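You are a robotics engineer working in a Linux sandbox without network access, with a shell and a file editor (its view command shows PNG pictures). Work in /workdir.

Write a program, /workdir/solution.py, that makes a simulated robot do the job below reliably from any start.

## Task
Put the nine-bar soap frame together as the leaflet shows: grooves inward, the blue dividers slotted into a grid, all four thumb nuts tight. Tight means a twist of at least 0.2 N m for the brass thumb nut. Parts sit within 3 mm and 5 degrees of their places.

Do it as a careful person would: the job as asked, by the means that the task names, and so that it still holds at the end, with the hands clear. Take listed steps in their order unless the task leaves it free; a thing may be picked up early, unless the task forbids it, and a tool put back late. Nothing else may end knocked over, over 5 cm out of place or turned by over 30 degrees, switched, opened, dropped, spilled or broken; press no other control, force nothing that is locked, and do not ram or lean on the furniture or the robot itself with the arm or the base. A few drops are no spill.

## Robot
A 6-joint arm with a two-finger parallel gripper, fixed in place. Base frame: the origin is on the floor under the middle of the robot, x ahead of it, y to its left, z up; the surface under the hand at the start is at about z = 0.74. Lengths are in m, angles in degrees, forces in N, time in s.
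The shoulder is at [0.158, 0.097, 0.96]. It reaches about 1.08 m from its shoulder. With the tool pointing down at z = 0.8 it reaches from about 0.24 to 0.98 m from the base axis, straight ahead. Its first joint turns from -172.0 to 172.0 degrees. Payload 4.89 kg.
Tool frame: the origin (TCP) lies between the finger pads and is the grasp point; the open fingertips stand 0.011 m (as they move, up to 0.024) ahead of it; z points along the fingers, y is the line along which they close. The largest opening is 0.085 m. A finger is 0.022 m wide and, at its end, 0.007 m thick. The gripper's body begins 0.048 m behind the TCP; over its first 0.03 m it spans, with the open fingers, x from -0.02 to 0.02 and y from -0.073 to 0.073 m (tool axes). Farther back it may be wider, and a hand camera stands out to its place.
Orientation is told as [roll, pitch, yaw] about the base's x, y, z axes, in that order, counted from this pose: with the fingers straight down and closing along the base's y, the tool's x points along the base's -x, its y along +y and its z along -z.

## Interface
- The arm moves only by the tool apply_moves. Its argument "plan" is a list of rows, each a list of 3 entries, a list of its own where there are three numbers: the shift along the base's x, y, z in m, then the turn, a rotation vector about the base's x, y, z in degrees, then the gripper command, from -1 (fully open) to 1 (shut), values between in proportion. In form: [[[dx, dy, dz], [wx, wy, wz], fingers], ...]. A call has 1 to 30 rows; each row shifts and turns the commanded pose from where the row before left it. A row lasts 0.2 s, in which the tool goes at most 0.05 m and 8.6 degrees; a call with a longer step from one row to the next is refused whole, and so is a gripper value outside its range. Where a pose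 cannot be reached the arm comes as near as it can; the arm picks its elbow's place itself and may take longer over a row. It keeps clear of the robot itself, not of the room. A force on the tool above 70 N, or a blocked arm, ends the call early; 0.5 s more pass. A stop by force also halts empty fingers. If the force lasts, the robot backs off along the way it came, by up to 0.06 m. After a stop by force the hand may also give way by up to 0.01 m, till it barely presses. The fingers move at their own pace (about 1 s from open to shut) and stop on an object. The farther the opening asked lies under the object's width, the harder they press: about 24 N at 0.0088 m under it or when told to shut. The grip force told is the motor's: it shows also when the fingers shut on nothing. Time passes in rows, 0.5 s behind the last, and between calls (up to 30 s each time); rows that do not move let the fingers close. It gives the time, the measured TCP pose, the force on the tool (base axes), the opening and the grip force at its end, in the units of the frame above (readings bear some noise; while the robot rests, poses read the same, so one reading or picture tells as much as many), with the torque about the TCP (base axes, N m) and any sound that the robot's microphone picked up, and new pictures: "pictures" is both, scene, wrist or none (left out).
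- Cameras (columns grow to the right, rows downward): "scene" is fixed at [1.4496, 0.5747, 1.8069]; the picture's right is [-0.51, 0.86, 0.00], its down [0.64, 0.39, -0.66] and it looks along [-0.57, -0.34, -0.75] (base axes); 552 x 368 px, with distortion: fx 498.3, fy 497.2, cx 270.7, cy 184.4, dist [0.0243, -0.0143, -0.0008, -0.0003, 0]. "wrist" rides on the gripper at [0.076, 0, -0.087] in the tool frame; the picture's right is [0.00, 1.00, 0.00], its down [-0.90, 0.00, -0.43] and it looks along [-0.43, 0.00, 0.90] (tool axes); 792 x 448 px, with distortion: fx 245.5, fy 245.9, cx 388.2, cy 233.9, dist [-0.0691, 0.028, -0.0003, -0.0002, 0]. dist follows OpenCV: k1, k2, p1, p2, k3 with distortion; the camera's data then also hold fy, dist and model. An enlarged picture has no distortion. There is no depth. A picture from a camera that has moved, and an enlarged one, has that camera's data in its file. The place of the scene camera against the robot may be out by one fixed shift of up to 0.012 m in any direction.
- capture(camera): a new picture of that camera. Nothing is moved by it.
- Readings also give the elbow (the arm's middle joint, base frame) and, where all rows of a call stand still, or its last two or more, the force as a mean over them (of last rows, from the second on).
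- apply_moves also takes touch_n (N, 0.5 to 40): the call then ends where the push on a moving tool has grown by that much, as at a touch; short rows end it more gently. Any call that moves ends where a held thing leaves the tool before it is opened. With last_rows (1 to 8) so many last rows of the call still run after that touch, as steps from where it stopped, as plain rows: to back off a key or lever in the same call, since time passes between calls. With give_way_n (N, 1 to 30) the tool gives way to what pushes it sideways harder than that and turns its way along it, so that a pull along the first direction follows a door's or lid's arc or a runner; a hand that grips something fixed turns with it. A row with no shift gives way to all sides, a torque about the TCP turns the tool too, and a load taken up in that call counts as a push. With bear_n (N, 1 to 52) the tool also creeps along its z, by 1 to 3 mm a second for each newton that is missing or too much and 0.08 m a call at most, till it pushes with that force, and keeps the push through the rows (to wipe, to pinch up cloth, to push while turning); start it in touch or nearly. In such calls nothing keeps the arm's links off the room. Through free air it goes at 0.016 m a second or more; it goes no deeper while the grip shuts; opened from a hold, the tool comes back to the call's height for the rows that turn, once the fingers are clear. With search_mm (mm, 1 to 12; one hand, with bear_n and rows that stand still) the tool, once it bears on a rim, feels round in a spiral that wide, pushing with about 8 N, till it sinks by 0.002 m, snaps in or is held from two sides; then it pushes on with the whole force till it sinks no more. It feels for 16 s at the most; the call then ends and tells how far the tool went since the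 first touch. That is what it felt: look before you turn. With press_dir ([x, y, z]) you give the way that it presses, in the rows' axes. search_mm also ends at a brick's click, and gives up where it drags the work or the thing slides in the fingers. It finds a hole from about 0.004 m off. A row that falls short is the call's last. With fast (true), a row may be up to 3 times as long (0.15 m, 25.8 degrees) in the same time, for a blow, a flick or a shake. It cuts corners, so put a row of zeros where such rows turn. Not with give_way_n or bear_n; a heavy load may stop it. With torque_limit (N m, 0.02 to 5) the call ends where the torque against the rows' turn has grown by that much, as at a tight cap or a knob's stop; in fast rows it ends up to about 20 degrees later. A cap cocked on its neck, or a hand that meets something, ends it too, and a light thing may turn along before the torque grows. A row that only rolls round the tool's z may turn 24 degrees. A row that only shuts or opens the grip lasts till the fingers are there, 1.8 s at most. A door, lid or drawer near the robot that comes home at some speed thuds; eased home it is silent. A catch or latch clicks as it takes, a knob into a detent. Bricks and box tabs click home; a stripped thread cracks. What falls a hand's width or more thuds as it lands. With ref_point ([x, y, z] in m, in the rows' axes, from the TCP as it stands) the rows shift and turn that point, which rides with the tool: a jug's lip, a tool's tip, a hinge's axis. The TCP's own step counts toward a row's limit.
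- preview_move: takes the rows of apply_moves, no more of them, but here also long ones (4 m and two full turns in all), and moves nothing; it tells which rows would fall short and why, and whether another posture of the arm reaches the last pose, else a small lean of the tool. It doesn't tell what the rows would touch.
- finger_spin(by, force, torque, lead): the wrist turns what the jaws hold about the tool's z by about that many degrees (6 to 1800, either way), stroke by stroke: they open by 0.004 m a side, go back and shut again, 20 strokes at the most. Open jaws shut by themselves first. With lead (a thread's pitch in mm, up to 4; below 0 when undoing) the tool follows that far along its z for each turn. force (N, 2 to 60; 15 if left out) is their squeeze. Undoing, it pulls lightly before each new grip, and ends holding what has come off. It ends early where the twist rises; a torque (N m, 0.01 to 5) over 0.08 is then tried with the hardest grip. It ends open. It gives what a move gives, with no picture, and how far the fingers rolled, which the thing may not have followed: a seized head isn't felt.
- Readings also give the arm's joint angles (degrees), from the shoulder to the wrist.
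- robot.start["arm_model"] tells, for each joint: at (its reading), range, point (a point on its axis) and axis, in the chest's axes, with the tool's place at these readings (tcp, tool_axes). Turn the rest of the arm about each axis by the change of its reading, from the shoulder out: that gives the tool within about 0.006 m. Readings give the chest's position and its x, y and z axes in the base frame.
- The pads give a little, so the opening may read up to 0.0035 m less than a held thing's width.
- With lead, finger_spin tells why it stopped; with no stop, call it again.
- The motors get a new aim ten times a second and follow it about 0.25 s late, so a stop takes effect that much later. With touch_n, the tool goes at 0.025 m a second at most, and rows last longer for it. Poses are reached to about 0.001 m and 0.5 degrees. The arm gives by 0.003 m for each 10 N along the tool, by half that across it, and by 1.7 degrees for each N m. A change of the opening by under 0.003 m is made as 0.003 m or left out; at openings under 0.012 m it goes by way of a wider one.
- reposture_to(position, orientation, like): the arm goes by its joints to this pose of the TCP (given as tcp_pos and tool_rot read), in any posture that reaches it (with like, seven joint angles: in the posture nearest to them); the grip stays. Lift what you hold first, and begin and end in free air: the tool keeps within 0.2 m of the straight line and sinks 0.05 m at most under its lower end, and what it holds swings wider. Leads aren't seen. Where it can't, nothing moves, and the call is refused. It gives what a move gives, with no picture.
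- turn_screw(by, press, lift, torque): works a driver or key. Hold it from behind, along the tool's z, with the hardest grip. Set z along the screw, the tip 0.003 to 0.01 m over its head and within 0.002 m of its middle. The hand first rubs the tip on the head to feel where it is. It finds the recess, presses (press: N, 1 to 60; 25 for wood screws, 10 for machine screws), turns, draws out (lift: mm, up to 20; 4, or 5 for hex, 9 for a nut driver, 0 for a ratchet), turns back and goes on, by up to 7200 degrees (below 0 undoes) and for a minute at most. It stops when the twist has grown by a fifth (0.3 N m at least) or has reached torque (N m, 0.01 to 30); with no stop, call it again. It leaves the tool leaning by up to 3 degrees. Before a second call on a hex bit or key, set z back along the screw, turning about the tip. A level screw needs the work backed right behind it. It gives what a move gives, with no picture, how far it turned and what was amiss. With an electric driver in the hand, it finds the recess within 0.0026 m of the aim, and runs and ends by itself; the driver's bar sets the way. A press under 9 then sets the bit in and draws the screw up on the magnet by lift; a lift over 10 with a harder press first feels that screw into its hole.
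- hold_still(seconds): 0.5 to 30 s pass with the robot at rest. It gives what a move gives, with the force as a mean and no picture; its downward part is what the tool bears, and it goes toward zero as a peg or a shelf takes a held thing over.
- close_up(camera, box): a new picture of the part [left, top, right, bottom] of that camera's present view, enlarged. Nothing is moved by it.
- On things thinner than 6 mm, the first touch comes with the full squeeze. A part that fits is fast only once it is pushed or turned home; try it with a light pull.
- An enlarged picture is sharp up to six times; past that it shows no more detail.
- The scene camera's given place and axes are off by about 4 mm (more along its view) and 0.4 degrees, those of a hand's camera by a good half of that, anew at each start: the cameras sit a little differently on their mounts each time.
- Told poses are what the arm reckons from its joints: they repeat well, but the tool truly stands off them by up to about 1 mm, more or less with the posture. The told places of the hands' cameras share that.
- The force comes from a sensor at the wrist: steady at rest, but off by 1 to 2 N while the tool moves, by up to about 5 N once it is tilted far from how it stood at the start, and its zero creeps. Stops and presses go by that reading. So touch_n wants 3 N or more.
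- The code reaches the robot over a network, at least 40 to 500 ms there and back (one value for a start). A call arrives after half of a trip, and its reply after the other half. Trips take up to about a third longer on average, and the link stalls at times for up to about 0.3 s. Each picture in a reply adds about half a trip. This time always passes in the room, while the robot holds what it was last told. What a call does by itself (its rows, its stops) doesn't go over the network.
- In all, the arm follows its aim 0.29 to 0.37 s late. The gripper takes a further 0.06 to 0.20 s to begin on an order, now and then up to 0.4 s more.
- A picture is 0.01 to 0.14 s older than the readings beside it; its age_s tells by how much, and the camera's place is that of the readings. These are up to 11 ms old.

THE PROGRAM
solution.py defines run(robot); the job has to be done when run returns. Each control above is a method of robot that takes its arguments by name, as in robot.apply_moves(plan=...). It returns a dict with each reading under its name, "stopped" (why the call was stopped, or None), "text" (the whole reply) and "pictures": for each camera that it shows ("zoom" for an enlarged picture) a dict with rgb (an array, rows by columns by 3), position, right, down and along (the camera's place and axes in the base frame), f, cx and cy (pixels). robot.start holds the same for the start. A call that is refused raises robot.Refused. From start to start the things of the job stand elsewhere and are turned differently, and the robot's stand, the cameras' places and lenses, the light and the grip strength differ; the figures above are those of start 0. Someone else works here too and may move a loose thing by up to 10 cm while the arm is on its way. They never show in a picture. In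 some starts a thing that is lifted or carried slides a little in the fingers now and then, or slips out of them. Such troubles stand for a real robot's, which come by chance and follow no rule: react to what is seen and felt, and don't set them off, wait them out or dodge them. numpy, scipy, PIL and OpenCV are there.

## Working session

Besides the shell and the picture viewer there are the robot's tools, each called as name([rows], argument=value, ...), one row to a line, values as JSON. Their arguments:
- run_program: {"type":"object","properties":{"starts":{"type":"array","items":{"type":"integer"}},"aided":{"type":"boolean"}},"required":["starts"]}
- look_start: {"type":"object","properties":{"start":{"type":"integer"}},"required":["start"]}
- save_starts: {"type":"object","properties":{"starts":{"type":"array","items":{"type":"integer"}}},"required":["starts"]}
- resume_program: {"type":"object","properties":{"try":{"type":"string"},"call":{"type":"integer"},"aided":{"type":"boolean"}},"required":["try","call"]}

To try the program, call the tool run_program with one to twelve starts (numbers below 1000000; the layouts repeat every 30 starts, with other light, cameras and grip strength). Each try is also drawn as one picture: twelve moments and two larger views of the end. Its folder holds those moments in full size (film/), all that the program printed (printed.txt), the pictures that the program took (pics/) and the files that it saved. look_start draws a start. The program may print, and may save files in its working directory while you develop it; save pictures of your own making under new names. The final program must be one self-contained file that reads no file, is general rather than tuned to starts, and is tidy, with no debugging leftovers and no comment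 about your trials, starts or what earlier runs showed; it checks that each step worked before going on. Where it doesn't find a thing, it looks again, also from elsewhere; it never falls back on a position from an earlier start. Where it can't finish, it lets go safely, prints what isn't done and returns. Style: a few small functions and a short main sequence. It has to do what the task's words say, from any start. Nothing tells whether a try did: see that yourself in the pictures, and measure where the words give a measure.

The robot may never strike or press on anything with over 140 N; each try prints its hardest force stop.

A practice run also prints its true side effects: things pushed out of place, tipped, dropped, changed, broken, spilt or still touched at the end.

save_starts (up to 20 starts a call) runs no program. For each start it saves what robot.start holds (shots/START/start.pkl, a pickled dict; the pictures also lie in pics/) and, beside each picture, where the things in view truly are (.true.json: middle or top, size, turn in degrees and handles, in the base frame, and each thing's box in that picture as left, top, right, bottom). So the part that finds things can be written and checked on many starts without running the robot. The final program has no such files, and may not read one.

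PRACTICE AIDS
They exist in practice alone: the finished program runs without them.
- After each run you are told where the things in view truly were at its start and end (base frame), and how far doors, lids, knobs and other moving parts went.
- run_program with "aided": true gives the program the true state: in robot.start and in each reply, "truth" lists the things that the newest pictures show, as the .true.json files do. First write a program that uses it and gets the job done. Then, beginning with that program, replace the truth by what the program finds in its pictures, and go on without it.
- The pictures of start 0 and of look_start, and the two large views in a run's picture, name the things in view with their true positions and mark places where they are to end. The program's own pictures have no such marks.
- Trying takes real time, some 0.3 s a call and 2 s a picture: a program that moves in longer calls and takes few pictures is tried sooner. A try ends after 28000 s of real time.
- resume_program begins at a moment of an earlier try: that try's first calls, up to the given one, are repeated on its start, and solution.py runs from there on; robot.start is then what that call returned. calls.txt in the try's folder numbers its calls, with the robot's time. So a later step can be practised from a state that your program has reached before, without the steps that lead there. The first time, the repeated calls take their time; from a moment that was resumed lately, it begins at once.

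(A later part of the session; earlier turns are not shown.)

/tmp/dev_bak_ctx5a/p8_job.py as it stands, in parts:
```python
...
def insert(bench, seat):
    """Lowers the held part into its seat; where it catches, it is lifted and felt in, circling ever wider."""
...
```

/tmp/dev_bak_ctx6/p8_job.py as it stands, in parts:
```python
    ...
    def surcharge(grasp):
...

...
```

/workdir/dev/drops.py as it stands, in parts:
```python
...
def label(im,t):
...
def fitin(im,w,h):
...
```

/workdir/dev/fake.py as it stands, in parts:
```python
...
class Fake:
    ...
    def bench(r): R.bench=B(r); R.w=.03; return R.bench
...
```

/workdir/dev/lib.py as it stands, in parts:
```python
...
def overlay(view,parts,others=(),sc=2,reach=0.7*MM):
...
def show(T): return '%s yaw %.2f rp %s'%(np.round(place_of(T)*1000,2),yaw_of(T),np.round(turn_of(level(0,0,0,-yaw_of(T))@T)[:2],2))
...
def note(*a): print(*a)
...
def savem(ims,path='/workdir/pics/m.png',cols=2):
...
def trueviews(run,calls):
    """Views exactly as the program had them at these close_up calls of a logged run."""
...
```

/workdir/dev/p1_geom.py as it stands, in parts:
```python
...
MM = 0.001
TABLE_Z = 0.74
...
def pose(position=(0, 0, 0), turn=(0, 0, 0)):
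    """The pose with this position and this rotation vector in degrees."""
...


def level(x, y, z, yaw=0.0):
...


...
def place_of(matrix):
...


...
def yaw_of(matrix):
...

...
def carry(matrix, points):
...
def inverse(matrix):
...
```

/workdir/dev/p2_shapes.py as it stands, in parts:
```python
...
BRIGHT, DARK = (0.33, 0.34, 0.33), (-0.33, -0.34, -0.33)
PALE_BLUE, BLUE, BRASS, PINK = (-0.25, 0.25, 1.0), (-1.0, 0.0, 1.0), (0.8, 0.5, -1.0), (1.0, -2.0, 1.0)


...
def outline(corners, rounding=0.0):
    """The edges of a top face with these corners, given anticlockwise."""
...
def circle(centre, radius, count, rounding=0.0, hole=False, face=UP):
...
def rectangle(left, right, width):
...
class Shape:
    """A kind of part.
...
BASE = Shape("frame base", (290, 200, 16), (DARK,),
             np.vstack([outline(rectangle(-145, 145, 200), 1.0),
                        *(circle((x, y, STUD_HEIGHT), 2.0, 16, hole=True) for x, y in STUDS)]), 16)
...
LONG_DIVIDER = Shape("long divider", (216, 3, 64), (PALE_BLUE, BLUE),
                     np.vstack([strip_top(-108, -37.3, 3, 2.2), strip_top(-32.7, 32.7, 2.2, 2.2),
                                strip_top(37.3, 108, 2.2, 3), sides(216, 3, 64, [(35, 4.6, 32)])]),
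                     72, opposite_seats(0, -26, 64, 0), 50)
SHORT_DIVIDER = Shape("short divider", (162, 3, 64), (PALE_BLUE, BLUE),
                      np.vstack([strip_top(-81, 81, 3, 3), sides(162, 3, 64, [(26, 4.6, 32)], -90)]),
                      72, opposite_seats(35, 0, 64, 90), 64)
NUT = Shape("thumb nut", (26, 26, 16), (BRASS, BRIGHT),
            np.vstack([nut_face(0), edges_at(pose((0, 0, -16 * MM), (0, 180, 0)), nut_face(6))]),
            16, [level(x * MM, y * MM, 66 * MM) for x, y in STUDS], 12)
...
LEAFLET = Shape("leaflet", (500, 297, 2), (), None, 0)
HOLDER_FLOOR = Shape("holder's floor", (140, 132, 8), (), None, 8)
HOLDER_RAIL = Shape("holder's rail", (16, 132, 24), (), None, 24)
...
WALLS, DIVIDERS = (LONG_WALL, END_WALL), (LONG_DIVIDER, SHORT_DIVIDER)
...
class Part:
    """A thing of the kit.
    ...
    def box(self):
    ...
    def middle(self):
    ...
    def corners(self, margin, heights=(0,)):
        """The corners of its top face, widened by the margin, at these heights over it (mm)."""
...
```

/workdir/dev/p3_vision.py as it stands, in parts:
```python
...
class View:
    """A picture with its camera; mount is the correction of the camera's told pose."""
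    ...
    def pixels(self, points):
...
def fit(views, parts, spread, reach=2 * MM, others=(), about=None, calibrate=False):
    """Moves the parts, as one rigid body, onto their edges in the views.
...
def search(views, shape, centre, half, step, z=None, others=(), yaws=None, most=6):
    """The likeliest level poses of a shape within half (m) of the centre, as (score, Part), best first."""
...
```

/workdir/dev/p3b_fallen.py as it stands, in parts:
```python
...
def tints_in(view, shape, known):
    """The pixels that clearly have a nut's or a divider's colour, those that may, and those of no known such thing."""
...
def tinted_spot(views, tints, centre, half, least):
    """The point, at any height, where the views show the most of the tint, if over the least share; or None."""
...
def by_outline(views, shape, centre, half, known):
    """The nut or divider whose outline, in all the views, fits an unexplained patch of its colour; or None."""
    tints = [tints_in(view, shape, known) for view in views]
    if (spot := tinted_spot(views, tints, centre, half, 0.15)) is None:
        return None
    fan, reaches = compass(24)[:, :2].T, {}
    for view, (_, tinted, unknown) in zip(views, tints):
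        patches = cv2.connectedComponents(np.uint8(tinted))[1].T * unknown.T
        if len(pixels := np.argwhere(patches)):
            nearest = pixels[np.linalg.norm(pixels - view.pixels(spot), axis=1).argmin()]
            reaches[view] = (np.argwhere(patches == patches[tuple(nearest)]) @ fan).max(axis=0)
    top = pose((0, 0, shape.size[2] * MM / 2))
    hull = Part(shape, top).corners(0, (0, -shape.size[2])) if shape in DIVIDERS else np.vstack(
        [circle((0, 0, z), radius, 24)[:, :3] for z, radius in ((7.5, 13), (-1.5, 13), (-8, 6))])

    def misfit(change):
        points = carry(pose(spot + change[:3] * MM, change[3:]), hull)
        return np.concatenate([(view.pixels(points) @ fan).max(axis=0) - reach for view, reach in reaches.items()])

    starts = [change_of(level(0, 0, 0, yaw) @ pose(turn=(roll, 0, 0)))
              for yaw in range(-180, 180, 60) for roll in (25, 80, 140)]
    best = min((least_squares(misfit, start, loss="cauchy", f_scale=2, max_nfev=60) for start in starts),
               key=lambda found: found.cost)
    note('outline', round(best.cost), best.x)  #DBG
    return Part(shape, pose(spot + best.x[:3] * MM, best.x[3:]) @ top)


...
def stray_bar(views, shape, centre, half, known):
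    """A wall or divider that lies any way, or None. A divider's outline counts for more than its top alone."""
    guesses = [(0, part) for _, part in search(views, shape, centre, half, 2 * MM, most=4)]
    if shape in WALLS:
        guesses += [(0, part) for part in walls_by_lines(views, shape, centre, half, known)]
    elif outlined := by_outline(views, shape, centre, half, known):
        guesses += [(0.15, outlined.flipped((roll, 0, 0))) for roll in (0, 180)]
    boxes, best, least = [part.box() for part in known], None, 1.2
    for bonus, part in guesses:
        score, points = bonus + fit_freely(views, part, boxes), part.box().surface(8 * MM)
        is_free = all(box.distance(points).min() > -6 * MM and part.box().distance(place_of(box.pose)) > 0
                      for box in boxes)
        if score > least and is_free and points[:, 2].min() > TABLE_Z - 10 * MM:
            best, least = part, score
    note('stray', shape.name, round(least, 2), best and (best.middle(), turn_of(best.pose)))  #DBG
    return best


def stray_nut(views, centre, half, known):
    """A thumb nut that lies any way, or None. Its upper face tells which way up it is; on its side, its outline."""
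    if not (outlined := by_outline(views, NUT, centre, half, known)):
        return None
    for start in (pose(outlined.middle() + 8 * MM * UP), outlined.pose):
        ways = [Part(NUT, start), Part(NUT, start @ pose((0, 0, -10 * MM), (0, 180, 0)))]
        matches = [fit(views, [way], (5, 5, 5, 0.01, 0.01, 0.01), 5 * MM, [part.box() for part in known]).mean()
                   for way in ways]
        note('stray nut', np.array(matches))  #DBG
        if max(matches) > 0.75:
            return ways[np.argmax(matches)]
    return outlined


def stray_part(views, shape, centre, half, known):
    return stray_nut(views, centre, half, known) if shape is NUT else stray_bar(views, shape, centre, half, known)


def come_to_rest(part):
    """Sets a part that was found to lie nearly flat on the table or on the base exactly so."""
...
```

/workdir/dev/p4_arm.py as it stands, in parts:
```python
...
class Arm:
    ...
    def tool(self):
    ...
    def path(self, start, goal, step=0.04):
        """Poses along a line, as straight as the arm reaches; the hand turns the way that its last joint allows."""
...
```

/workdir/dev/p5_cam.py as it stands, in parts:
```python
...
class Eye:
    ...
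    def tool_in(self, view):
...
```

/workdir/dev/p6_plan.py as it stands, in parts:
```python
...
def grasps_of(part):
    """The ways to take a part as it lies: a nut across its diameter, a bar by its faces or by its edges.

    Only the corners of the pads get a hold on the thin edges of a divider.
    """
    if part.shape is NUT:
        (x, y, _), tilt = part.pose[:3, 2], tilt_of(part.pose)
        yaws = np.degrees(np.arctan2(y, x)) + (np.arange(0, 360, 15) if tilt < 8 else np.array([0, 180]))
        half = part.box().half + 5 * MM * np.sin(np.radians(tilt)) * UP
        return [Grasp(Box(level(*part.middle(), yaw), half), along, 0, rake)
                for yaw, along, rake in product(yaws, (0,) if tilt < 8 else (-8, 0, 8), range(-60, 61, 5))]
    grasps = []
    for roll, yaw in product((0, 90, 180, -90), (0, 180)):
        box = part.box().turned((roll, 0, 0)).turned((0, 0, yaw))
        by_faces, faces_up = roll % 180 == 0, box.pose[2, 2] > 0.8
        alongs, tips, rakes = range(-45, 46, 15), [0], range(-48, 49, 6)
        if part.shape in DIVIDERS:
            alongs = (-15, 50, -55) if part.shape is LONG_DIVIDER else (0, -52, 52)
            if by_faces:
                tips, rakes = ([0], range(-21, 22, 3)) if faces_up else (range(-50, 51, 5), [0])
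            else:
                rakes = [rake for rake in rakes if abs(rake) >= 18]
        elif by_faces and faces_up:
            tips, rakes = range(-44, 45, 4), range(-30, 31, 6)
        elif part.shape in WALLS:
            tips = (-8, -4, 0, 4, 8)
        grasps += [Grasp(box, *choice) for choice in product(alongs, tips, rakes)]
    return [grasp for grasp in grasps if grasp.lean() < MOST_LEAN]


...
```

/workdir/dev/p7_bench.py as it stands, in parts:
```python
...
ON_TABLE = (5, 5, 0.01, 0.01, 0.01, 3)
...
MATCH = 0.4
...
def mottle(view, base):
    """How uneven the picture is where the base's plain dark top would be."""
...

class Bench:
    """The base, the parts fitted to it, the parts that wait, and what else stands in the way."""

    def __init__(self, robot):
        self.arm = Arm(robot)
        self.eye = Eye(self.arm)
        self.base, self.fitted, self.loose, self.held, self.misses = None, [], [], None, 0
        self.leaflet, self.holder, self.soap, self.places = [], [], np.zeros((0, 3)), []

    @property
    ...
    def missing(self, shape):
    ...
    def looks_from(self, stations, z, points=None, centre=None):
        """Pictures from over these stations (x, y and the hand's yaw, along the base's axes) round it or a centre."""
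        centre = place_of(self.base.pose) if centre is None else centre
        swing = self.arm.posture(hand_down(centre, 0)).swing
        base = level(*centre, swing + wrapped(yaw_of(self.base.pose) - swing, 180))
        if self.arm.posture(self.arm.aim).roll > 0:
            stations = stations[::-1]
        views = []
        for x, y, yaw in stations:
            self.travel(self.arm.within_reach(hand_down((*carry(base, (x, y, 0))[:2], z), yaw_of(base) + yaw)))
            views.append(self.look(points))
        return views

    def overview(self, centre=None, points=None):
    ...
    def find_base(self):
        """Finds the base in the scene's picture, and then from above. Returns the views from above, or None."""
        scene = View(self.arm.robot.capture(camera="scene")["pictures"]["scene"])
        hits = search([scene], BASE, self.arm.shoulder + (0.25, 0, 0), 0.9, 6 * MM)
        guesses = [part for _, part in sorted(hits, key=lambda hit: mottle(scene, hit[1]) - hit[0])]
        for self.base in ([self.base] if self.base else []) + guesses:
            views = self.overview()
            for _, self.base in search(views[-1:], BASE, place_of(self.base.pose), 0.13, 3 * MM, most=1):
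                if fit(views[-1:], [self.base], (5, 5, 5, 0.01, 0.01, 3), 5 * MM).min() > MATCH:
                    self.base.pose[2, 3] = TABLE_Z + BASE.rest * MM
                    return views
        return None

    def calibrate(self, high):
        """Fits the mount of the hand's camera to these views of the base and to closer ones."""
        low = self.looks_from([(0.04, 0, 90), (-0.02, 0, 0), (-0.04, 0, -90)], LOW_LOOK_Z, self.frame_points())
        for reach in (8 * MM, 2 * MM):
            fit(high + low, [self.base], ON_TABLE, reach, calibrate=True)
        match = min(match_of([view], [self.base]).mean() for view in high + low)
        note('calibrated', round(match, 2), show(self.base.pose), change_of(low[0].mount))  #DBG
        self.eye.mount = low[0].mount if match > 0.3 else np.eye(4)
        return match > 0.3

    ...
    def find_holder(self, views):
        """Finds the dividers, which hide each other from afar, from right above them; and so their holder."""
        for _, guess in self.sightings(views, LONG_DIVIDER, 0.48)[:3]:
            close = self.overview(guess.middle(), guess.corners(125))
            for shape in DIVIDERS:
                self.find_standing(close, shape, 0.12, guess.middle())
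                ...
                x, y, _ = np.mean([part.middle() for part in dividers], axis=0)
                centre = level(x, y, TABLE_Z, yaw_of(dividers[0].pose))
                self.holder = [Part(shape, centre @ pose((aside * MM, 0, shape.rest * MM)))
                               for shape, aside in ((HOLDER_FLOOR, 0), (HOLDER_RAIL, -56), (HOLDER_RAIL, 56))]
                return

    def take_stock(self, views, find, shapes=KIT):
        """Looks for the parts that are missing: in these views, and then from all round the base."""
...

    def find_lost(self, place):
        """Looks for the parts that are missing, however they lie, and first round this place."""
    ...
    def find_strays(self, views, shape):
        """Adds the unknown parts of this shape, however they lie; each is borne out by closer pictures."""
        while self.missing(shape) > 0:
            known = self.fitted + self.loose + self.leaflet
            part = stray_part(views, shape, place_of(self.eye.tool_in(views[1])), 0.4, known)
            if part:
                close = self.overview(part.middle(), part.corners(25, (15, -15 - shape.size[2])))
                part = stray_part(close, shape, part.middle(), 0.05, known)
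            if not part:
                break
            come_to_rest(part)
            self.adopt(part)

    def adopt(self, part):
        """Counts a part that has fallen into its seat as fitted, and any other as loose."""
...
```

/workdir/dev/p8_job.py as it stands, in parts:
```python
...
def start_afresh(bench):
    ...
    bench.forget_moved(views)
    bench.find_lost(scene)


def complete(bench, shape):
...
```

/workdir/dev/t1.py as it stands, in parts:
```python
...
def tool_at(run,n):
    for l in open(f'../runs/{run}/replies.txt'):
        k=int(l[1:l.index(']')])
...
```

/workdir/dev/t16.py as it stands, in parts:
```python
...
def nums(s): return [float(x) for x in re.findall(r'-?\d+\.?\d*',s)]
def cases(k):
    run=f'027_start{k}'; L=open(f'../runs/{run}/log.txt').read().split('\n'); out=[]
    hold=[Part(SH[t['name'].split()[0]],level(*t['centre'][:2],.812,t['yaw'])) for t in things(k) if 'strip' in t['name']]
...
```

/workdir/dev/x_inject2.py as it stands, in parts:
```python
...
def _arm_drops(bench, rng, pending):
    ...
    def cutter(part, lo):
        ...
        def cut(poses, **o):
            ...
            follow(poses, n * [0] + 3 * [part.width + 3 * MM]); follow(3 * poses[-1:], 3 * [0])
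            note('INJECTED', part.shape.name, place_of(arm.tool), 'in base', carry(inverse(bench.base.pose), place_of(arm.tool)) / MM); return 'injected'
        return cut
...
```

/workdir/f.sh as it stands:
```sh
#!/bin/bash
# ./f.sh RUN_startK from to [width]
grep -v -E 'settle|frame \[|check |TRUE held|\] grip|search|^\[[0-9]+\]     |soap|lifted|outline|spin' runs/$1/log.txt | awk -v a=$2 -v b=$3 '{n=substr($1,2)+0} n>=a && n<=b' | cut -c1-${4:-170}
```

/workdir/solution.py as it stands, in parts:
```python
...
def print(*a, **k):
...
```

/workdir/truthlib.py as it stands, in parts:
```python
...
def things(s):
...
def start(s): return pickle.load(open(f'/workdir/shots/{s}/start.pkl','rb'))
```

```bash
cd /workdir/dev; grep -E 'TRUE new|STOP' ../runs/029_start48/log.txt | sed -n '1,40p' | awk '{n=substr($1,2)+0} n>=130 && n<=250' | cut -c1-160; sed -n '/^\[161\]/p;/^\[160\]/p;/^\[159\]/p' ../runs/029_start48/replies.txt | cut -c1-330; python3 - <<'E'
from lib import *
from drops import fitin
vs=trueviews('029_start53',[462,464,466,468,470,472]); ims=[]
for v in vs:
    cl,t,un=tints_in(v,NUT,[]); im=v.image.astype(np.uint8).copy(); im[cl]=(255,0,0); ims.append(fitin(im,530,300))
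for v in trueviews('029_start48',[151,153,155]): ims.append(fitin(v.image.astype(np.uint8),530,300))
savem(ims,'/workdir/pics/m2.png',cols=3)
E
```

```text
[136]   TRUE new long divider strip [0.57, 0.641, 0.791] 75.0 tilt 18 [0.756, 0.827]
[159] apply_moves {'touch_n': 6} 14 cpu 52 time_s: 378.6 | tcp_pos: [0.5547, 0.6294, 0.8292] | tool_rot: [-16.8, 0.6, 74.2] | ft_force: [-0.3, 0.9, 0.7] | wrist_torque: [-0.13, -0.02, -0.03] | grip_width: 0.0148 | gripper_force: 0.1 | joint angles: [46.8, 49.7, 0.0, 68.8, 125.8, 105.1, -28.5] | elbow: [0.2771, 0.241, 1.2347] | j
[160] apply_moves {} 1 cpu 52 time_s: 379.7 | tcp_pos: [0.5545, 0.6296, 0.8292] | tool_rot: [-16.8, 0.6, 74.2] | ft_force: [-0.4, 0.4, 0.8] | mean force: [-0.36, 0.66, 0.74] | wrist_torque: [-0.07, -0.01, -0.02] | grip_width: 0.0148 | gripper_force: 0.0 | joint angles: [46.8, 49.7, 0.0, 68.9, 125.9, 105.2, -28.5] | elbow: [0.277
[161] apply_moves {} 9 cpu 52 time_s: 382.3 | tcp_pos: [0.5356, 0.6353, 0.891] | tool_rot: [-16.8, 0.6, 74.2] | ft_force: [0.8, 0.4, -0.6] | mean force: [0.29, 0.54, -0.41] | wrist_torque: [-0.07, 0.07, -0.03] | grip_width: 0.0148 | gripper_force: 0.1 | joint angles: [48.1, 45.0, 0.0, 67.5, 119.5, 105.3, -27.1] | elbow: [0.2549,
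```

View /workdir/pics/m2.png

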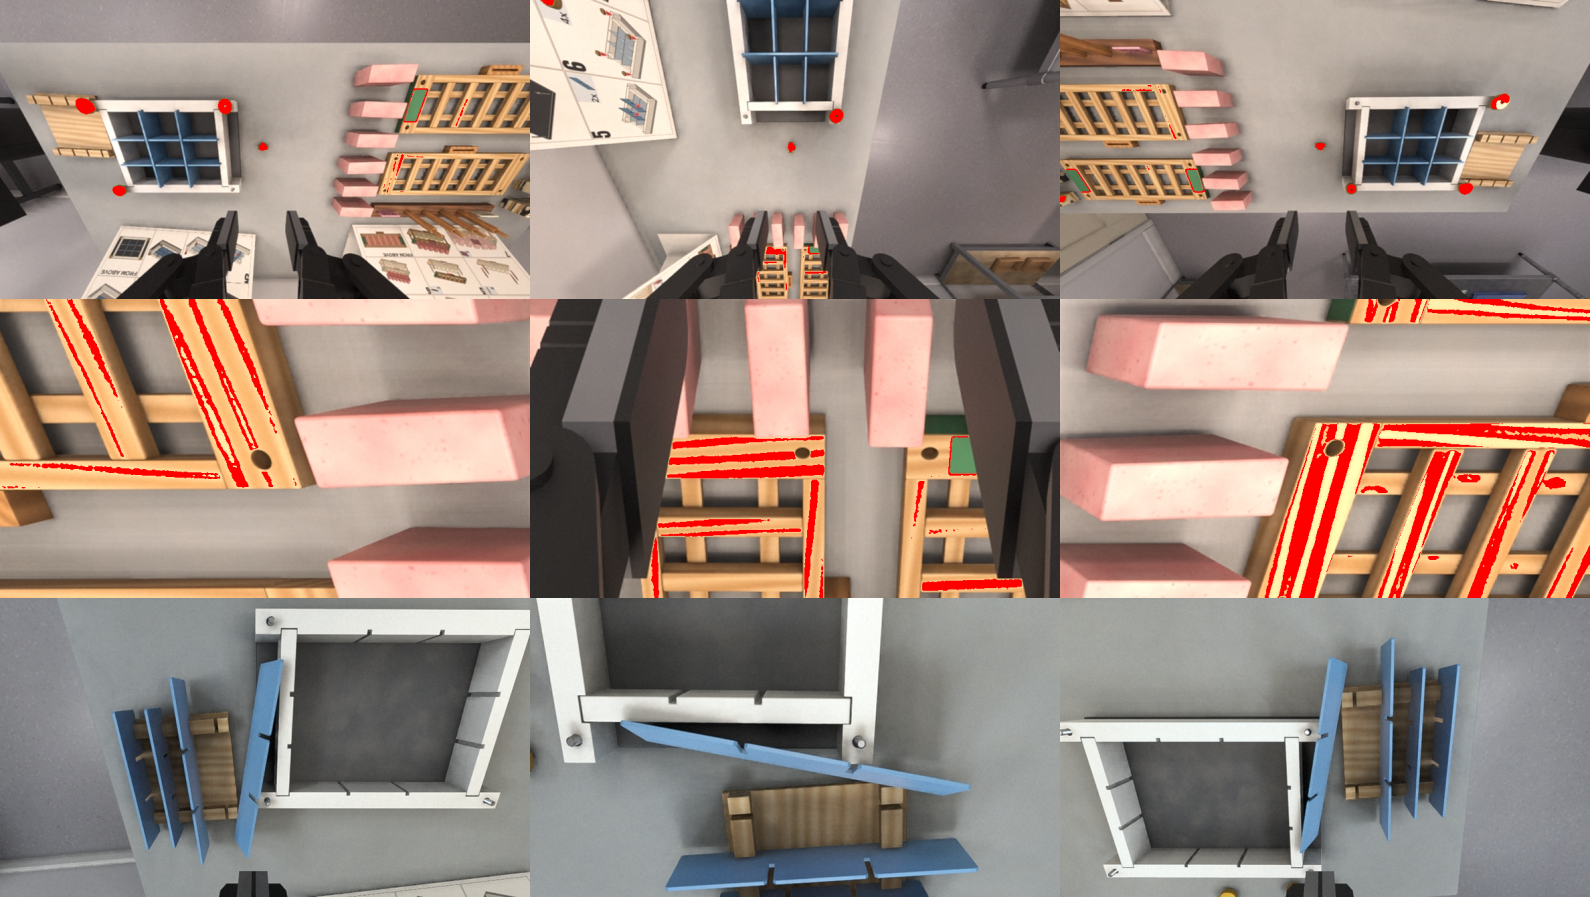

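```bash
cd /workdir; sed -n '/^\[15[6-9]\]/p' runs/029_start48/replies.txt | sed -e 's/joint angles.*chest axes[^|]*|//' | cut -c1-420; sed -n '/^\[18[67]\]/p' runs/029_start48/replies.txt | sed -e 's/joint angles.*chest axes[^|]*|//' | cut -c1-420
```

```text
[156] apply_moves {} 28 cpu 52 time_s: 373.8 | tcp_pos: [0.5402, 0.6329, 0.8778] | tool_rot: [-16.8, 0.6, 74.2] | ft_force: [-0.2, 0.4, 0.9] | mean force: [-0.08, 0.44, 0.77] | wrist_torque: [-0.05, -0.02, -0.03] | grip_width: 0.0148 | gripper_force: 0.0 | joint angles: [47.7, 45.8, 0.0, 68.1, 121.1, 105.3, -27.5] | elbow: [0.2599, 0.2299, 1.2559] | joints allow a turn about the tool's z of: [200.0, -140.0] | chest p
[157] close_up {'camera': 'wrist', 'box': [321, 31, 453, 358]} 0 cpu 52 1.33 times; it has an f, cx and cy of its own
[158] apply_moves {} 3 cpu 52 time_s: 375.7 | tcp_pos: [0.5453, 0.6322, 0.8587] | tool_rot: [-16.8, 0.6, 74.2] | ft_force: [0.0, 0.7, 0.8] | mean force: [0.1, 0.49, 0.45] | wrist_torque: [-0.11, 0.01, -0.03] | grip_width: 0.0148 | gripper_force: 0.1 | joint angles: [47.4, 47.3, 0.0, 68.5, 123.0, 105.3, -27.8] | elbow: [0.266, 0.235, 1.2479] | joints allow a turn about the tool's z of: [200.0, -140.0] | chest position
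[159] apply_moves {'touch_n': 6} 14 cpu 52 time_s: 378.6 | tcp_pos: [0.5547, 0.6294, 0.8292] | tool_rot: [-16.8, 0.6, 74.2] | ft_force: [-0.3, 0.9, 0.7] | wrist_torque: [-0.13, -0.02, -0.03] | grip_width: 0.0148 | gripper_force: 0.1 |  stopped in row 11: the force on the tool changed by as much as was asked; the commanded pose now lies on the row's line, as far along as the tool got
[186] apply_moves {} 4 cpu 61 time_s: 440.7 | tcp_pos: [0.5458, 0.6325, 0.8591] | tool_rot: [-16.3, 0.5, 74.2] | ft_force: [-0.8, 0.3, 0.1] | mean force: [-0.73, 0.19, 0.07] | wrist_torque: [-0.06, -0.11, -0.01] | grip_width: 0.0148 | gripper_force: 0.0 | joint angles: [47.3, 47.3, 0.0, 68.3, 122.8, 104.7, -27.9] | elbow: [0.267, 0.234, 1.248] | joints allow a turn about the tool's z of: [200.0, -140.0] | chest posit
[187] apply_moves {'touch_n': 6} 14 cpu 61 time_s: 443.7 | tcp_pos: [0.5547, 0.6293, 0.829] | tool_rot: [-16.3, 0.5, 74.2] | ft_force: [-1.0, 1.1, 0.7] | wrist_torque: [-0.19, -0.15, -0.04] | grip_width: 0.0148 | gripper_force: 0.0 |  stopped in row 11: the force on the tool changed by as much as was asked; the commanded pose now lies on the row's line, as far along as the tool got
```

```bash
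cd /workdir/dev
cat > t19.py <<'E'
import sys; sys.path.insert(0,'..')
from lib import *; from truthlib import *
from multiprocessing import Pool
def job(k):
    st=start(k); scene=View(st['pictures']['scene']); sh=np.add(st["chest position"],st["arm_model"]["point"][0])
    b=[t for t in things(k) if t['name']=='frame base'][0]
    hits=search([scene],BASE,sh+(.25,0,0),.9,6*MM); hits.sort(key=lambda h:mottle(scene,h[1])-h[0])
    return '%d '%k+' '.join('%s%.2f/%.2f'%('*' if np.linalg.norm(place_of(p.pose)[:2]-b['centre'][:2])<.07 else '',s,mottle(scene,p)) for s,p in hits[:5])
for o in Pool(2).imap(job,[*range(30),43,44,45,48,50,52,53,54,55,56,57,59]): print(o)
E
export OMP_NUM_THREADS=1 OPENBLAS_NUM_THREADS=1; python3 t19.py
```

```text
0 *0.75/0.05 0.49/0.13 0.44/0.09 0.45/0.23 0.42/0.56
1 *0.63/0.09 0.42/0.14 0.40/0.15 0.54/0.29 0.51/0.36
2 *0.59/0.07 0.42/0.11 0.44/0.49 0.42/0.61 0.44/0.72
3 *0.70/0.06 0.42/0.12 0.43/0.13 0.44/0.19 0.40/0.32
4 *0.65/0.05 0.53/0.18 0.43/0.16 0.45/0.22 0.41/0.41
5 *0.77/0.06 0.48/0.11 0.57/0.33 0.46/0.35 0.53/0.43
6 *0.70/0.03 0.47/0.12 0.42/0.23 0.38/0.25 0.39/0.51
7 *0.80/0.04 0.48/0.24 0.43/0.28 0.42/0.31 0.42/0.40
8 *0.72/0.04 0.54/0.15 0.47/0.18 0.59/0.31 0.39/0.12
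9 *0.70/0.07 0.47/0.18 0.41/0.16 0.41/0.23 0.44/0.28
10 *0.63/0.04 0.43/0.06 0.51/0.22 0.49/0.27 0.43/0.30
11 *0.67/0.05 0.52/0.44 0.41/0.37 0.41/0.50 0.42/0.58
12 *0.66/0.06 0.44/0.11 0.43/0.43 0.40/0.53 0.41/0.56
13 *0.73/0.06 0.36/0.16 0.38/0.20 0.36/0.33 0.37/0.45
14 *0.70/0.05 0.41/0.09 0.40/0.12 0.42/0.31 0.38/0.35
15 *0.57/0.07 0.53/0.14 0.45/0.10 0.57/0.31 0.43/0.22
16 *0.76/0.04 0.66/0.31 0.46/0.15 0.46/0.37 0.50/0.44
17 *0.70/0.05 0.41/0.07 0.49/0.22 0.55/0.28 0.46/0.26
18 *0.73/0.04 0.46/0.19 0.56/0.31 0.47/0.29 0.50/0.34
19 *0.67/0.05 0.41/0.03 0.56/0.31 0.51/0.27 0.42/0.19
20 *0.78/0.04 0.43/0.17 0.53/0.40 0.40/0.40 0.42/0.49
21 *0.81/0.07 0.52/0.13 0.50/0.18 0.59/0.27 0.48/0.23
22 *0.64/0.04 0.44/0.13 0.42/0.28 0.48/0.39 0.44/0.47
23 *0.64/0.04 0.43/0.20 0.48/0.30 0.40/0.25 0.41/0.52
24 *0.69/0.04 0.44/0.14 0.44/0.32 0.55/0.47 0.45/0.42
25 *0.75/0.04 0.45/0.33 0.43/0.31 0.39/0.28 0.43/0.34
26 *0.58/0.05 0.45/0.16 0.42/0.31 0.50/0.47 0.43/0.43
27 *0.74/0.08 0.51/0.12 0.45/0.08 0.47/0.23 0.46/0.29
28 *0.71/0.05 0.49/0.18 0.43/0.23 0.50/0.31 0.49/0.31
29 *0.75/0.04 0.48/0.26 0.43/0.24 0.45/0.28 0.42/0.28
43 *0.77/0.04 0.42/0.24 0.41/0.24 0.46/0.57 0.40/0.52
44 *0.62/0.06 0.51/0.23 0.50/0.27 0.44/0.26 0.45/0.31
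45 *0.60/0.05 0.51/0.10 0.45/0.10 0.46/0.25 0.51/0.46
48 *0.63/0.05 0.47/0.24 0.42/0.21 0.48/0.31 0.41/0.32
50 *0.67/0.06 0.43/0.14 0.39/0.24 0.42/0.39 0.41/0.49
52 *0.63/0.06 0.45/0.17 0.47/0.20 0.45/0.24 0.43/0.22
53 *0.60/0.04 0.56/0.32 0.43/0.25 0.40/0.24 0.43/0.28
54 *0.60/0.04 0.47/0.14 0.42/0.09 0.45/0.23 0.43/0.25
55 *0.69/0.05 0.48/0.21 0.46/0.33 0.44/0.48 0.51/0.61
56 *0.63/0.07 0.44/0.17 0.42/0.17 0.46/0.30 0.42/0.49
57 *0.77/0.04 0.48/0.13 0.46/0.22 0.47/0.51 0.48/0.55
59 *0.76/0.04 0.46/0.16 0.49/0.39 0.48/0.43 0.51/0.61
```

```bash
cd /workdir/dev; cat > ed.py <<'E'
def sub(f,a,b):
    s=open(f).read(); assert s.count(a)==1,(f,a,s.count(a)); open(f,'w').write(s.replace(a,b))
E
python3 - <<'E'
from ed import sub
# base
sub('p7_bench.py','''        guesses = [part for _, part in sorted(hits, key=lambda hit: mottle(scene, hit[1]) - hit[0])]
        for self.base in ([self.base] if self.base else []) + guesses:
            views = self.overview()
            for _, self.base in search(views[-1:], BASE, place_of(self.base.pose), 0.13, 3 * MM, most=1):
                if fit(views[-1:], [self.base], (5, 5, 5, 0.01, 0.01, 3), 5 * MM).min() > MATCH:
                    self.base.pose[2, 3] = TABLE_Z + BASE.rest * MM
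                    return views
        return None
''','''        guesses = [part for score, part in hits if score - mottle(scene, part) > 0.42] or [hits[0][1]]
        for self.base in ([self.base] if self.base else []) + guesses:
            views = self.overview()
            found = [(fit([view], [part], (5, 5, 5, 0.01, 0.01, 3), 5 * MM).min(), part) for view in views
                     for _, part in search([view], BASE, place_of(self.base.pose), 0.13, 3 * MM, most=2)]
            match, part = max(found, key=lambda hit: hit[0], default=(0, None))
            note('base', [round(float(m), 2) for m, _ in found])  #DBG
            if match > MATCH:
                self.base = Part(BASE, level(*place_of(part.pose)[:2], TABLE_Z + BASE.rest * MM, yaw_of(part.pose)))
                return views
        return None
''')
sub('p7_bench.py','''        guesses = [part for score, part in hits if score - mottle(scene, part) > 0.42] or [hits[0][1]]
        for self.base in ([self.base] if self.base else []) + guesses:
''','''        hits = sorted(((score - mottle(scene, part), part) for score, part in hits), key=lambda hit: -hit[0])
        for self.base in [part for score, part in hits if score > hits[0][0] - 0.1]:
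''')
sub('p7_bench.py','''        """Pictures from over these stations (x, y and the hand's yaw, along the base's axes) round it or a centre."""
        centre = place_of(self.base.pose) if centre is None else centre
''','''        """Pictures from over these stations (x, y and the hand's yaw, along the base's axes) round it or a centre.

        The hand stays over the kit, since what stands behind the leaflet is not known.
        """
        offset = np.zeros(3) if centre is None else carry(inverse(self.base.pose), centre)
        centre = carry(self.base.pose, np.clip(offset, (-0.4, -0.22, 0), (0.4, 0.22, 0)))
''')
sub('p7_bench.py','''        while self.missing(shape) > 0:
            known = self.fitted + self.loose + self.leaflet
            part = stray_part(views, shape, place_of(self.eye.tool_in(views[1])), 0.4, known)
            if part:
                close = self.overview(part.middle(), part.corners(25, (15, -15 - shape.size[2])))
                part = stray_part(close, shape, part.middle(), 0.05, known)
            if not part:
                break
            come_to_rest(part)
            self.adopt(part)
''','''        mistakes = []
        while self.missing(shape) > 0 and len(mistakes) < (3 if shape is NUT else 1):
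            known = self.fitted + self.loose + self.leaflet
            if not (guess := stray_part(views, shape, place_of(self.base.pose), 0.4, known + mistakes)):
                break
            close = self.overview(guess.middle(), guess.corners(25, (15, -15 - shape.size[2])))
            if part := stray_part(close, shape, guess.middle(), 0.05, known, surely=True):
                come_to_rest(part)
                self.adopt(part)
            else:
                mistakes.append(guess)
''')
sub('p3b_fallen.py','''    """The nut or divider whose outline, in all the views, fits an unexplained patch of its colour; or None."""
    tints = [tints_in(view, shape, known) for view in views]
    if (spot := tinted_spot(views, tints, centre, half, 0.15)) is None:
        return None
''','''    """The nut or divider whose outline, in all the views, fits an unexplained patch of its colour, and the misfit."""
    tints = [tints_in(view, shape, known) for view in views]
    if (spot := tinted_spot(views, tints, centre, half, 0.15)) is None:
        return None, np.inf
''')
sub('p3b_fallen.py','''    return Part(shape, pose(spot + best.x[:3] * MM, best.x[3:]) @ top)
''','''    return Part(shape, pose(spot + best.x[:3] * MM, best.x[3:]) @ top), best.cost
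''')
sub('p3b_fallen.py','''    elif outlined := by_outline(views, shape, centre, half, known):
''','''    elif outlined := by_outline(views, shape, centre, half, known)[0]:
''')
sub('p3b_fallen.py','''def stray_nut(views, centre, half, known):
''','''def stray_nut(views, centre, half, known, surely):
''')
sub('p3b_fallen.py','''    if not (outlined := by_outline(views, NUT, centre, half, known)):
        return None
''','''    outlined, misfit = by_outline(views, NUT, centre, half, known)
    if not outlined:
        return None
''')
sub('p3b_fallen.py','''    return outlined


def stray_part(views, shape, centre, half, known):
    return stray_nut(views, centre, half, known) if shape is NUT else stray_bar(views, shape, centre, half, known)
''','''    return None if surely and misfit > 450 else outlined


def stray_part(views, shape, centre, half, known, surely=False):
    if shape is NUT:
        return stray_nut(views, centre, half, known, surely)
    return stray_bar(views, shape, centre, half, known)
''')
# holder
sub('p2_shapes.py','''HOLDER_FLOOR = Shape("holder's floor", (140, 132, 8), (), None, 8)''','''HOLDER_FLOOR = Shape("holder's floor", (140, 132, 8), (WOOD,), outline(rectangle(-70, 70, 132), 1.0), 8)''')
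sub('p2_shapes.py','''PALE_BLUE, BLUE, BRASS, PINK = (-0.25, 0.25, 1.0), (-1.0, 0.0, 1.0), (0.8, 0.5, -1.0), (1.0, -2.0, 1.0)
''','''PALE_BLUE, BLUE = (-0.25, 0.25, 1.0), (-1.0, 0.0, 1.0)
BRASS, WOOD, PINK = (0.8, 0.5, -1.0), (1.0, 0.0, -1.0), (1.0, -2.0, 1.0)
''')
sub('p7_bench.py','''                centre = level(x, y, TABLE_Z, yaw_of(dividers[0].pose))
                self.holder = [Part(shape, centre @ pose((aside * MM, 0, shape.rest * MM)))
                               for shape, aside in ((HOLDER_FLOOR, 0), (HOLDER_RAIL, -56), (HOLDER_RAIL, 56))]
''','''                self.holder = holder_on(level(x, y, TABLE_Z + HOLDER_FLOOR.rest * MM, yaw_of(dividers[0].pose)))
''')
sub('p7_bench.py','''class Bench:
''','''def holder_on(floor):
    """The parts of the dividers' holder whose floor has this pose."""
    rise = (HOLDER_RAIL.rest - HOLDER_FLOOR.rest) * MM
    return [Part(HOLDER_FLOOR, floor), *(Part(HOLDER_RAIL, floor @ pose((x, 0, rise))) for x in (-0.056, 0.056))]


class Bench:
''')
sub('p7_bench.py','''    def take_stock(self''','''    def follow_holder(self, views):
        """Follows the dividers' holder, which is light and may have been pushed."""
        for floor in self.holder[:1]:
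            trials = [Part(HOLDER_FLOOR, floor.pose @ pose((0, shift * MM, 0))) for shift in (0, -10, 10, -20, 20)]
            matches = [fit(views, [trial], ON_TABLE, 8 * MM, self.boxes()).mean() for trial in trials]
            note('holder', np.array(matches), show(trials[np.argmax(matches)].pose))  #DBG
            if max(matches) > MATCH:
                self.holder = holder_on(trials[np.argmax(matches)].pose)

    def take_stock(self''')
sub('p8_job.py','''    bench.find_lost(scene)
''','''    bench.find_lost(scene)
    bench.follow_holder(views)
''')
sub('p6_plan.py',"(-15, 50, -55) if","(-15, 50, -55, 85, -85) if")
E
cat > t20.py <<'E'
# holder following on the overviews of start_afresh in run 029
import sys; sys.path.insert(0,'..')
from lib import *; from truthlib import things; from t16 import nums; from drops import fitin,label
import lib
ims=[]
for k in (43,55,56,48,45):
    run=f'029_start{k}'; L=open(f'../runs/{run}/log.txt').read().split('\n')
    x=nums([l for l in L if 'calibrated' in l][-1].split('calibrated')[1]); base=Part(BASE,level(*np.array(x[1:4])*MM,x[4]))
    d=[t for t in things(k) if 'strip' in t['name']]; c=np.mean([t['centre'] for t in d],axis=0); true=c; floor=level(*c[:2],.748,d[0]['yaw'])
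    R=[l for l in open(f'../runs/{run}/replies.txt') if l.startswith('[')]
    for l in L:
        if 'TRUE new divider holder' in l: true=np.array(nums(l.split('holder')[1])[:3])
        if 'TROUBLE' in l and 'divider' in l or 'injected' in l and 'TROUBLE' in l:
            n=int(l[1:l.index(']')]); cs=[int(r[1:r.index(']')]) for r in R[n:n+12] if ' close_up ' in r[:20]][:3]
            vs=trueviews(run,cs)
            if len(vs)<3 or vs[0].tool[2,3]<1.05: continue
            boxes=[base.box()]+[Part(s,base.pose@t).box() for s in WALLS for t in s.seats]
            trials=[Part(HOLDER_FLOOR,floor@pose((0,s*MM,0))) for s in (0,-10,10,-20,20)]
            m=[fit(vs,[t],ON_TABLE,8*MM,boxes) for t in trials]; b=np.argmax([x.mean() for x in m])
            print(k,n,'moved',np.round((true-place_of(floor))[:2]/MM),np.array([x.mean() for x in m]),m[b],'err',np.round((place_of(trials[b].pose)-true)[:2]/MM))
            if len(ims)<9 and k in (43,55) and n>280: ims+=[label(fitin(overlay(v,[trials[b]],boxes,sc=1,reach=1.3*MM),530,300),f'{k}:{n}') for v in vs]
savem(ims,cols=3)
E
export OMP_NUM_THREADS=1 OPENBLAS_NUM_THREADS=1; python3 t20.py
```

```text
43 131 moved [0. 0.] [0.23 0.13 0.26 0.11 0.16] [0.32 0.21] err [ 1. -2.]
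43 219 moved [3. 0.] [0.56 0.49 0.56 0.5  0.45] [0.36 0.77] err [ 0. -0.]
43 266 moved [-8.  1.] [0.87 0.87 0.44 0.62 0.39] [0.74 1.  ] err [ 0. -0.]
43 289 moved [-17.   1.] [0.44 0.87 0.4  0.87 0.45] [0.74 1.  ] err [0. 0.]
43 313 moved [-17.   1.] [0.43 0.87 0.39 0.87 0.46] [0.74 1.  ] err [-1. -0.]
43 336 moved [-17.   1.] [0.42 0.87 0.39 0.87 0.46] [0.74 1.  ] err [-1. -0.]
55 163 moved [-1. -0.] [0.26 0.23 0.26 0.26 0.25] [0.14 0.38] err [3. 0.]
55 220 moved [-1. -0.] [0.49 0.38 0.49 0.37 0.33] [0.38 0.61] err [2. 0.]
55 243 moved [-6. -1.] [0.55 0.55 0.38 0.38 0.39] [0.42 0.67] err [-1. -0.]
55 266 moved [-6. -1.] [0.56 0.55 0.43 0.42 0.44] [0.38 0.73] err [-1. -0.]
55 289 moved [-6. -1.] [0.58 0.58 0.4  0.42 0.4 ] [0.42 0.73] err [-1. -0.]
56 141 moved [0. 0.] [0.57 0.27 0.58 0.17 0.25] [0.76 0.4 ] err [ 8. -1.]
56 166 moved [0. 0.] [0.57 0.27 0.57 0.17 0.21] [0.76 0.39] err [ 8. -1.]
56 274 moved [0. 0.] [0.51 0.51 0.9  0.5  0.9 ] [1.   0.79] err [13. -1.]
56 292 moved [0. 0.] [0.51 0.52 0.9  0.52 0.9 ] [1.   0.81] err [12. -1.]
56 304 moved [2. 0.] [0.5  0.5  0.9  0.5  0.89] [1.   0.79] err [11. -1.]
56 327 moved [2. 0.] [0.5  0.5  0.89 0.5  0.89] [1.   0.79] err [11. -1.]
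56 378 moved [7. 0.] [0.77 0.53 0.77 0.52 0.48] [0.78 0.76] err [-8. -0.]
48 137 moved [1. 0.] [0.39 0.25 0.4  0.15 0.25] [0.37 0.42] err [-8. -0.]
48 161 moved [1. 0.] [0.39 0.26 0.41 0.16 0.27] [0.38 0.45] err [-8. -0.]
48 189 moved [1. 0.] [0.42 0.25 0.42 0.16 0.21] [0.41 0.42] err [-7.  0.]
48 207 moved [1. 0.] [0.4  0.24 0.4  0.13 0.21] [0.39 0.4 ] err [-7. -0.]
48 220 moved [1. 0.] [0.38 0.25 0.38 0.13 0.26] [0.36 0.4 ] err [-7. -1.]
45 205 moved [0. 0.] [0.26 0.25 0.32 0.14 0.25] [0.26 0.38] err [7. 2.]
45 314 moved [ 2. -0.] [0.33 0.36 0.33 0.35 0.28] [0.26 0.45] err [-13.   1.]
45 361 moved [ 2. -0.] [0.73 0.53 0.73 0.53 0.3 ] [0.74 0.72] err [-1.  0.]
45 390 moved [ 2. -0.] [0.72 0.53 0.72 0.53 0.3 ] [0.74 0.7 ] err [-1.  0.]
45 413 moved [-2. -9.] [0.74 0.73 0.47 0.52 0.3 ] [0.74 0.73] err [-0.  2.]
```

```bash
cd /workdir/dev; cat > t21.py <<'E'
from lib import *; from drops import fitin
ims=[]
for run,cs,T in (('029_start56',[276,278,280],level(.504,.008,.748,89)),('029_start48',[139,141,143],level(.664,.65,.748,89))):
    for v in trueviews(run,cs):
        P=Part(HOLDER_FLOOR,T); px=v.pixels(P.corners(0)); c=px.mean(axis=0).astype(int)
        im=cv2.resize(v.image.astype(np.uint8),None,fx=3,fy=3,interpolation=cv2.INTER_CUBIC)
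        for q in px: cv2.circle(im,tuple(np.int32(q*3+1)),4,(255,0,0),-1)
        x0,y0=max(c[0]*3-260,0),max(c[1]*3-200,0); ims.append(im[y0:y0+400,x0:x0+520])
savem(ims,'/workdir/pics/m3.png',cols=3)
E
python3 t21.py && echo ok
```

```text
ok
```

View /workdir/pics/m3.png

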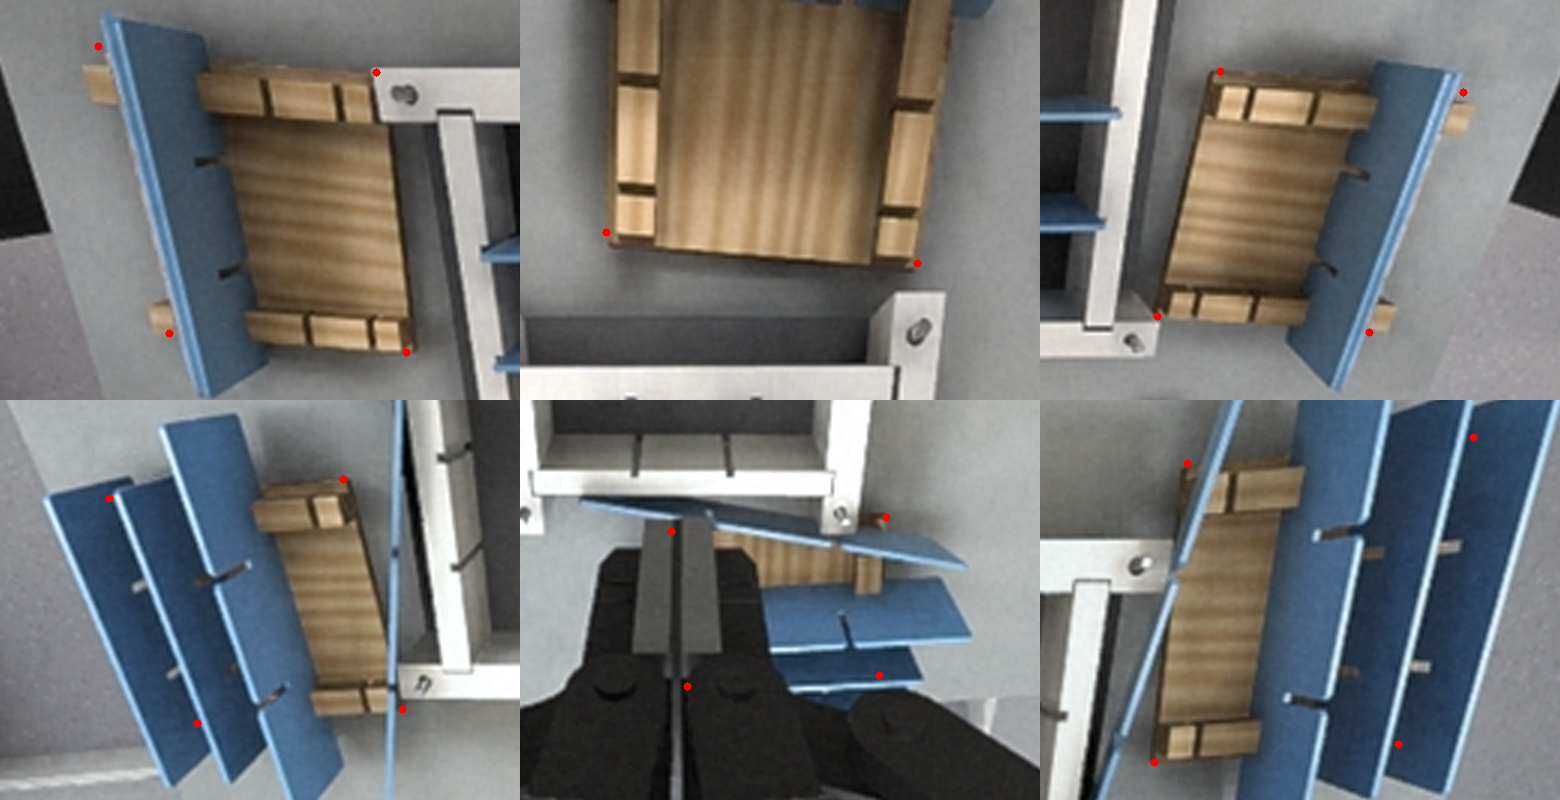

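```bash
cd /workdir/dev; sed -i 's/outline(rectangle(-70, 70, 132), 1.0), 8)/outline(rectangle(-70, 70, 132), 0.4), 8)/' p2_shapes.py; python3 - <<'E'
from ed import sub
sub('t20.py',"    for l in L:\n","    hold=[Part(LONG_DIVIDER if 'long' in t['name'] else SHORT_DIVIDER,level(*t['centre'][:2],.812,t['yaw'])) for t in d]; appr=None\n    for l in L:\n        if 'approach' in l and 'divider' in l: appr=np.array(nums(l.split(' [')[1])[:3])*MM\n        if ' closed ' in l and appr is not None: hold=[p for p in hold if np.linalg.norm(place_of(p.pose)-appr)>.006]\n")
sub('t20.py',"boxes=[base.box()]+","boxes=[p.box() for p in hold]+[base.box()]+")
E
export OMP_NUM_THREADS=1 OPENBLAS_NUM_THREADS=1; python3 t20.py
```

```text
43 131 moved [0. 0.] [0.68 0.17 0.68 0.06 0.15] [1.   0.36] err [ 2. -0.]
43 219 moved [3. 0.] [0.92 0.53 0.93 0.44 0.46] [0.89 0.96] err [-0.  0.]
43 266 moved [-8.  1.] [0.9  0.9  0.44 0.53 0.4 ] [0.8 1. ] err [ 1. -0.]
43 289 moved [-17.   1.] [0.46 0.88 0.41 0.87 0.4 ] [0.77 1.  ] err [2. 0.]
43 313 moved [-17.   1.] [0.45 0.76 0.41 0.85 0.39] [0.7 1. ] err [0. 0.]
43 336 moved [-17.   1.] [0.45 0.8  0.4  0.82 0.41] [0.64 1.  ] err [-0.  0.]
55 163 moved [-1. -0.] [0.57 0.56 0.29 0.49 0.27] [0.31 0.82] err [-6. -0.]
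55 220 moved [-1. -0.] [0.61 0.61 0.38 0.52 0.36] [0.34 0.88] err [-5. -0.]
55 243 moved [-6. -1.] [0.97 0.97 0.43 0.51 0.39] [0.99 0.96] err [ 1. -0.]
55 266 moved [-6. -1.] [1.   1.   0.45 0.55 0.44] [1.   0.99] err [ 1. -1.]
55 289 moved [-6. -1.] [0.99 0.99 0.43 0.53 0.38] [0.97 1.  ] err [ 1. -0.]
56 141 moved [0. 0.] [0.67 0.67 0.43 0.45 0.33] [0.56 0.79] err [-5. -3.]
56 166 moved [0. 0.] [0.63 0.65 0.41 0.48 0.36] [0.49 0.8 ] err [-5. -2.]
56 274 moved [0. 0.] [0.97 0.52 0.97 0.45 0.44] [0.96 0.98] err [ 3. -1.]
56 292 moved [0. 0.] [0.97 0.52 0.98 0.45 0.45] [0.96 0.99] err [ 3. -1.]
56 304 moved [2. 0.] [0.96 0.52 0.96 0.46 0.44] [0.95 0.98] err [ 1. -1.]
56 327 moved [2. 0.] [0.97 0.52 0.97 0.45 0.45] [0.97 0.98] err [ 1. -1.]
56 378 moved [7. 0.] [0.95 0.52 0.95 0.45 0.44] [0.91 0.98] err [-7. -0.]
48 137 moved [1. 0.] [0.67 0.51 0.45 0.42 0.39] [0.5  0.84] err [-2. -1.]
48 161 moved [1. 0.] [0.7  0.53 0.48 0.44 0.4 ] [0.52 0.88] err [-2. -0.]
48 189 moved [1. 0.] [0.63 0.47 0.44 0.44 0.36] [0.5  0.76] err [-2. -1.]
48 207 moved [1. 0.] [0.66 0.49 0.44 0.45 0.35] [0.54 0.78] err [-2. -0.]
48 220 moved [1. 0.] [0.67 0.5  0.43 0.44 0.36] [0.54 0.79] err [-2. -0.]
45 205 moved [0. 0.] [0.82 0.42 0.31 0.42 0.29] [0.91 0.74] err [0. 2.]
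45 314 moved [ 2. -0.] [0.27 0.35 0.25 0.33 0.23] [0.11 0.59] err [-13.   1.]
45 361 moved [ 2. -0.] [0.58 0.49 0.58 0.45 0.35] [0.34 0.82] err [-1.  0.]
45 390 moved [ 2. -0.] [0.58 0.49 0.58 0.47 0.34] [0.34 0.82] err [-1.  0.]
45 413 moved [-2. -9.] [0.58 0.57 0.6  0.43 0.33] [0.4  0.79] err [1. 2.]
```

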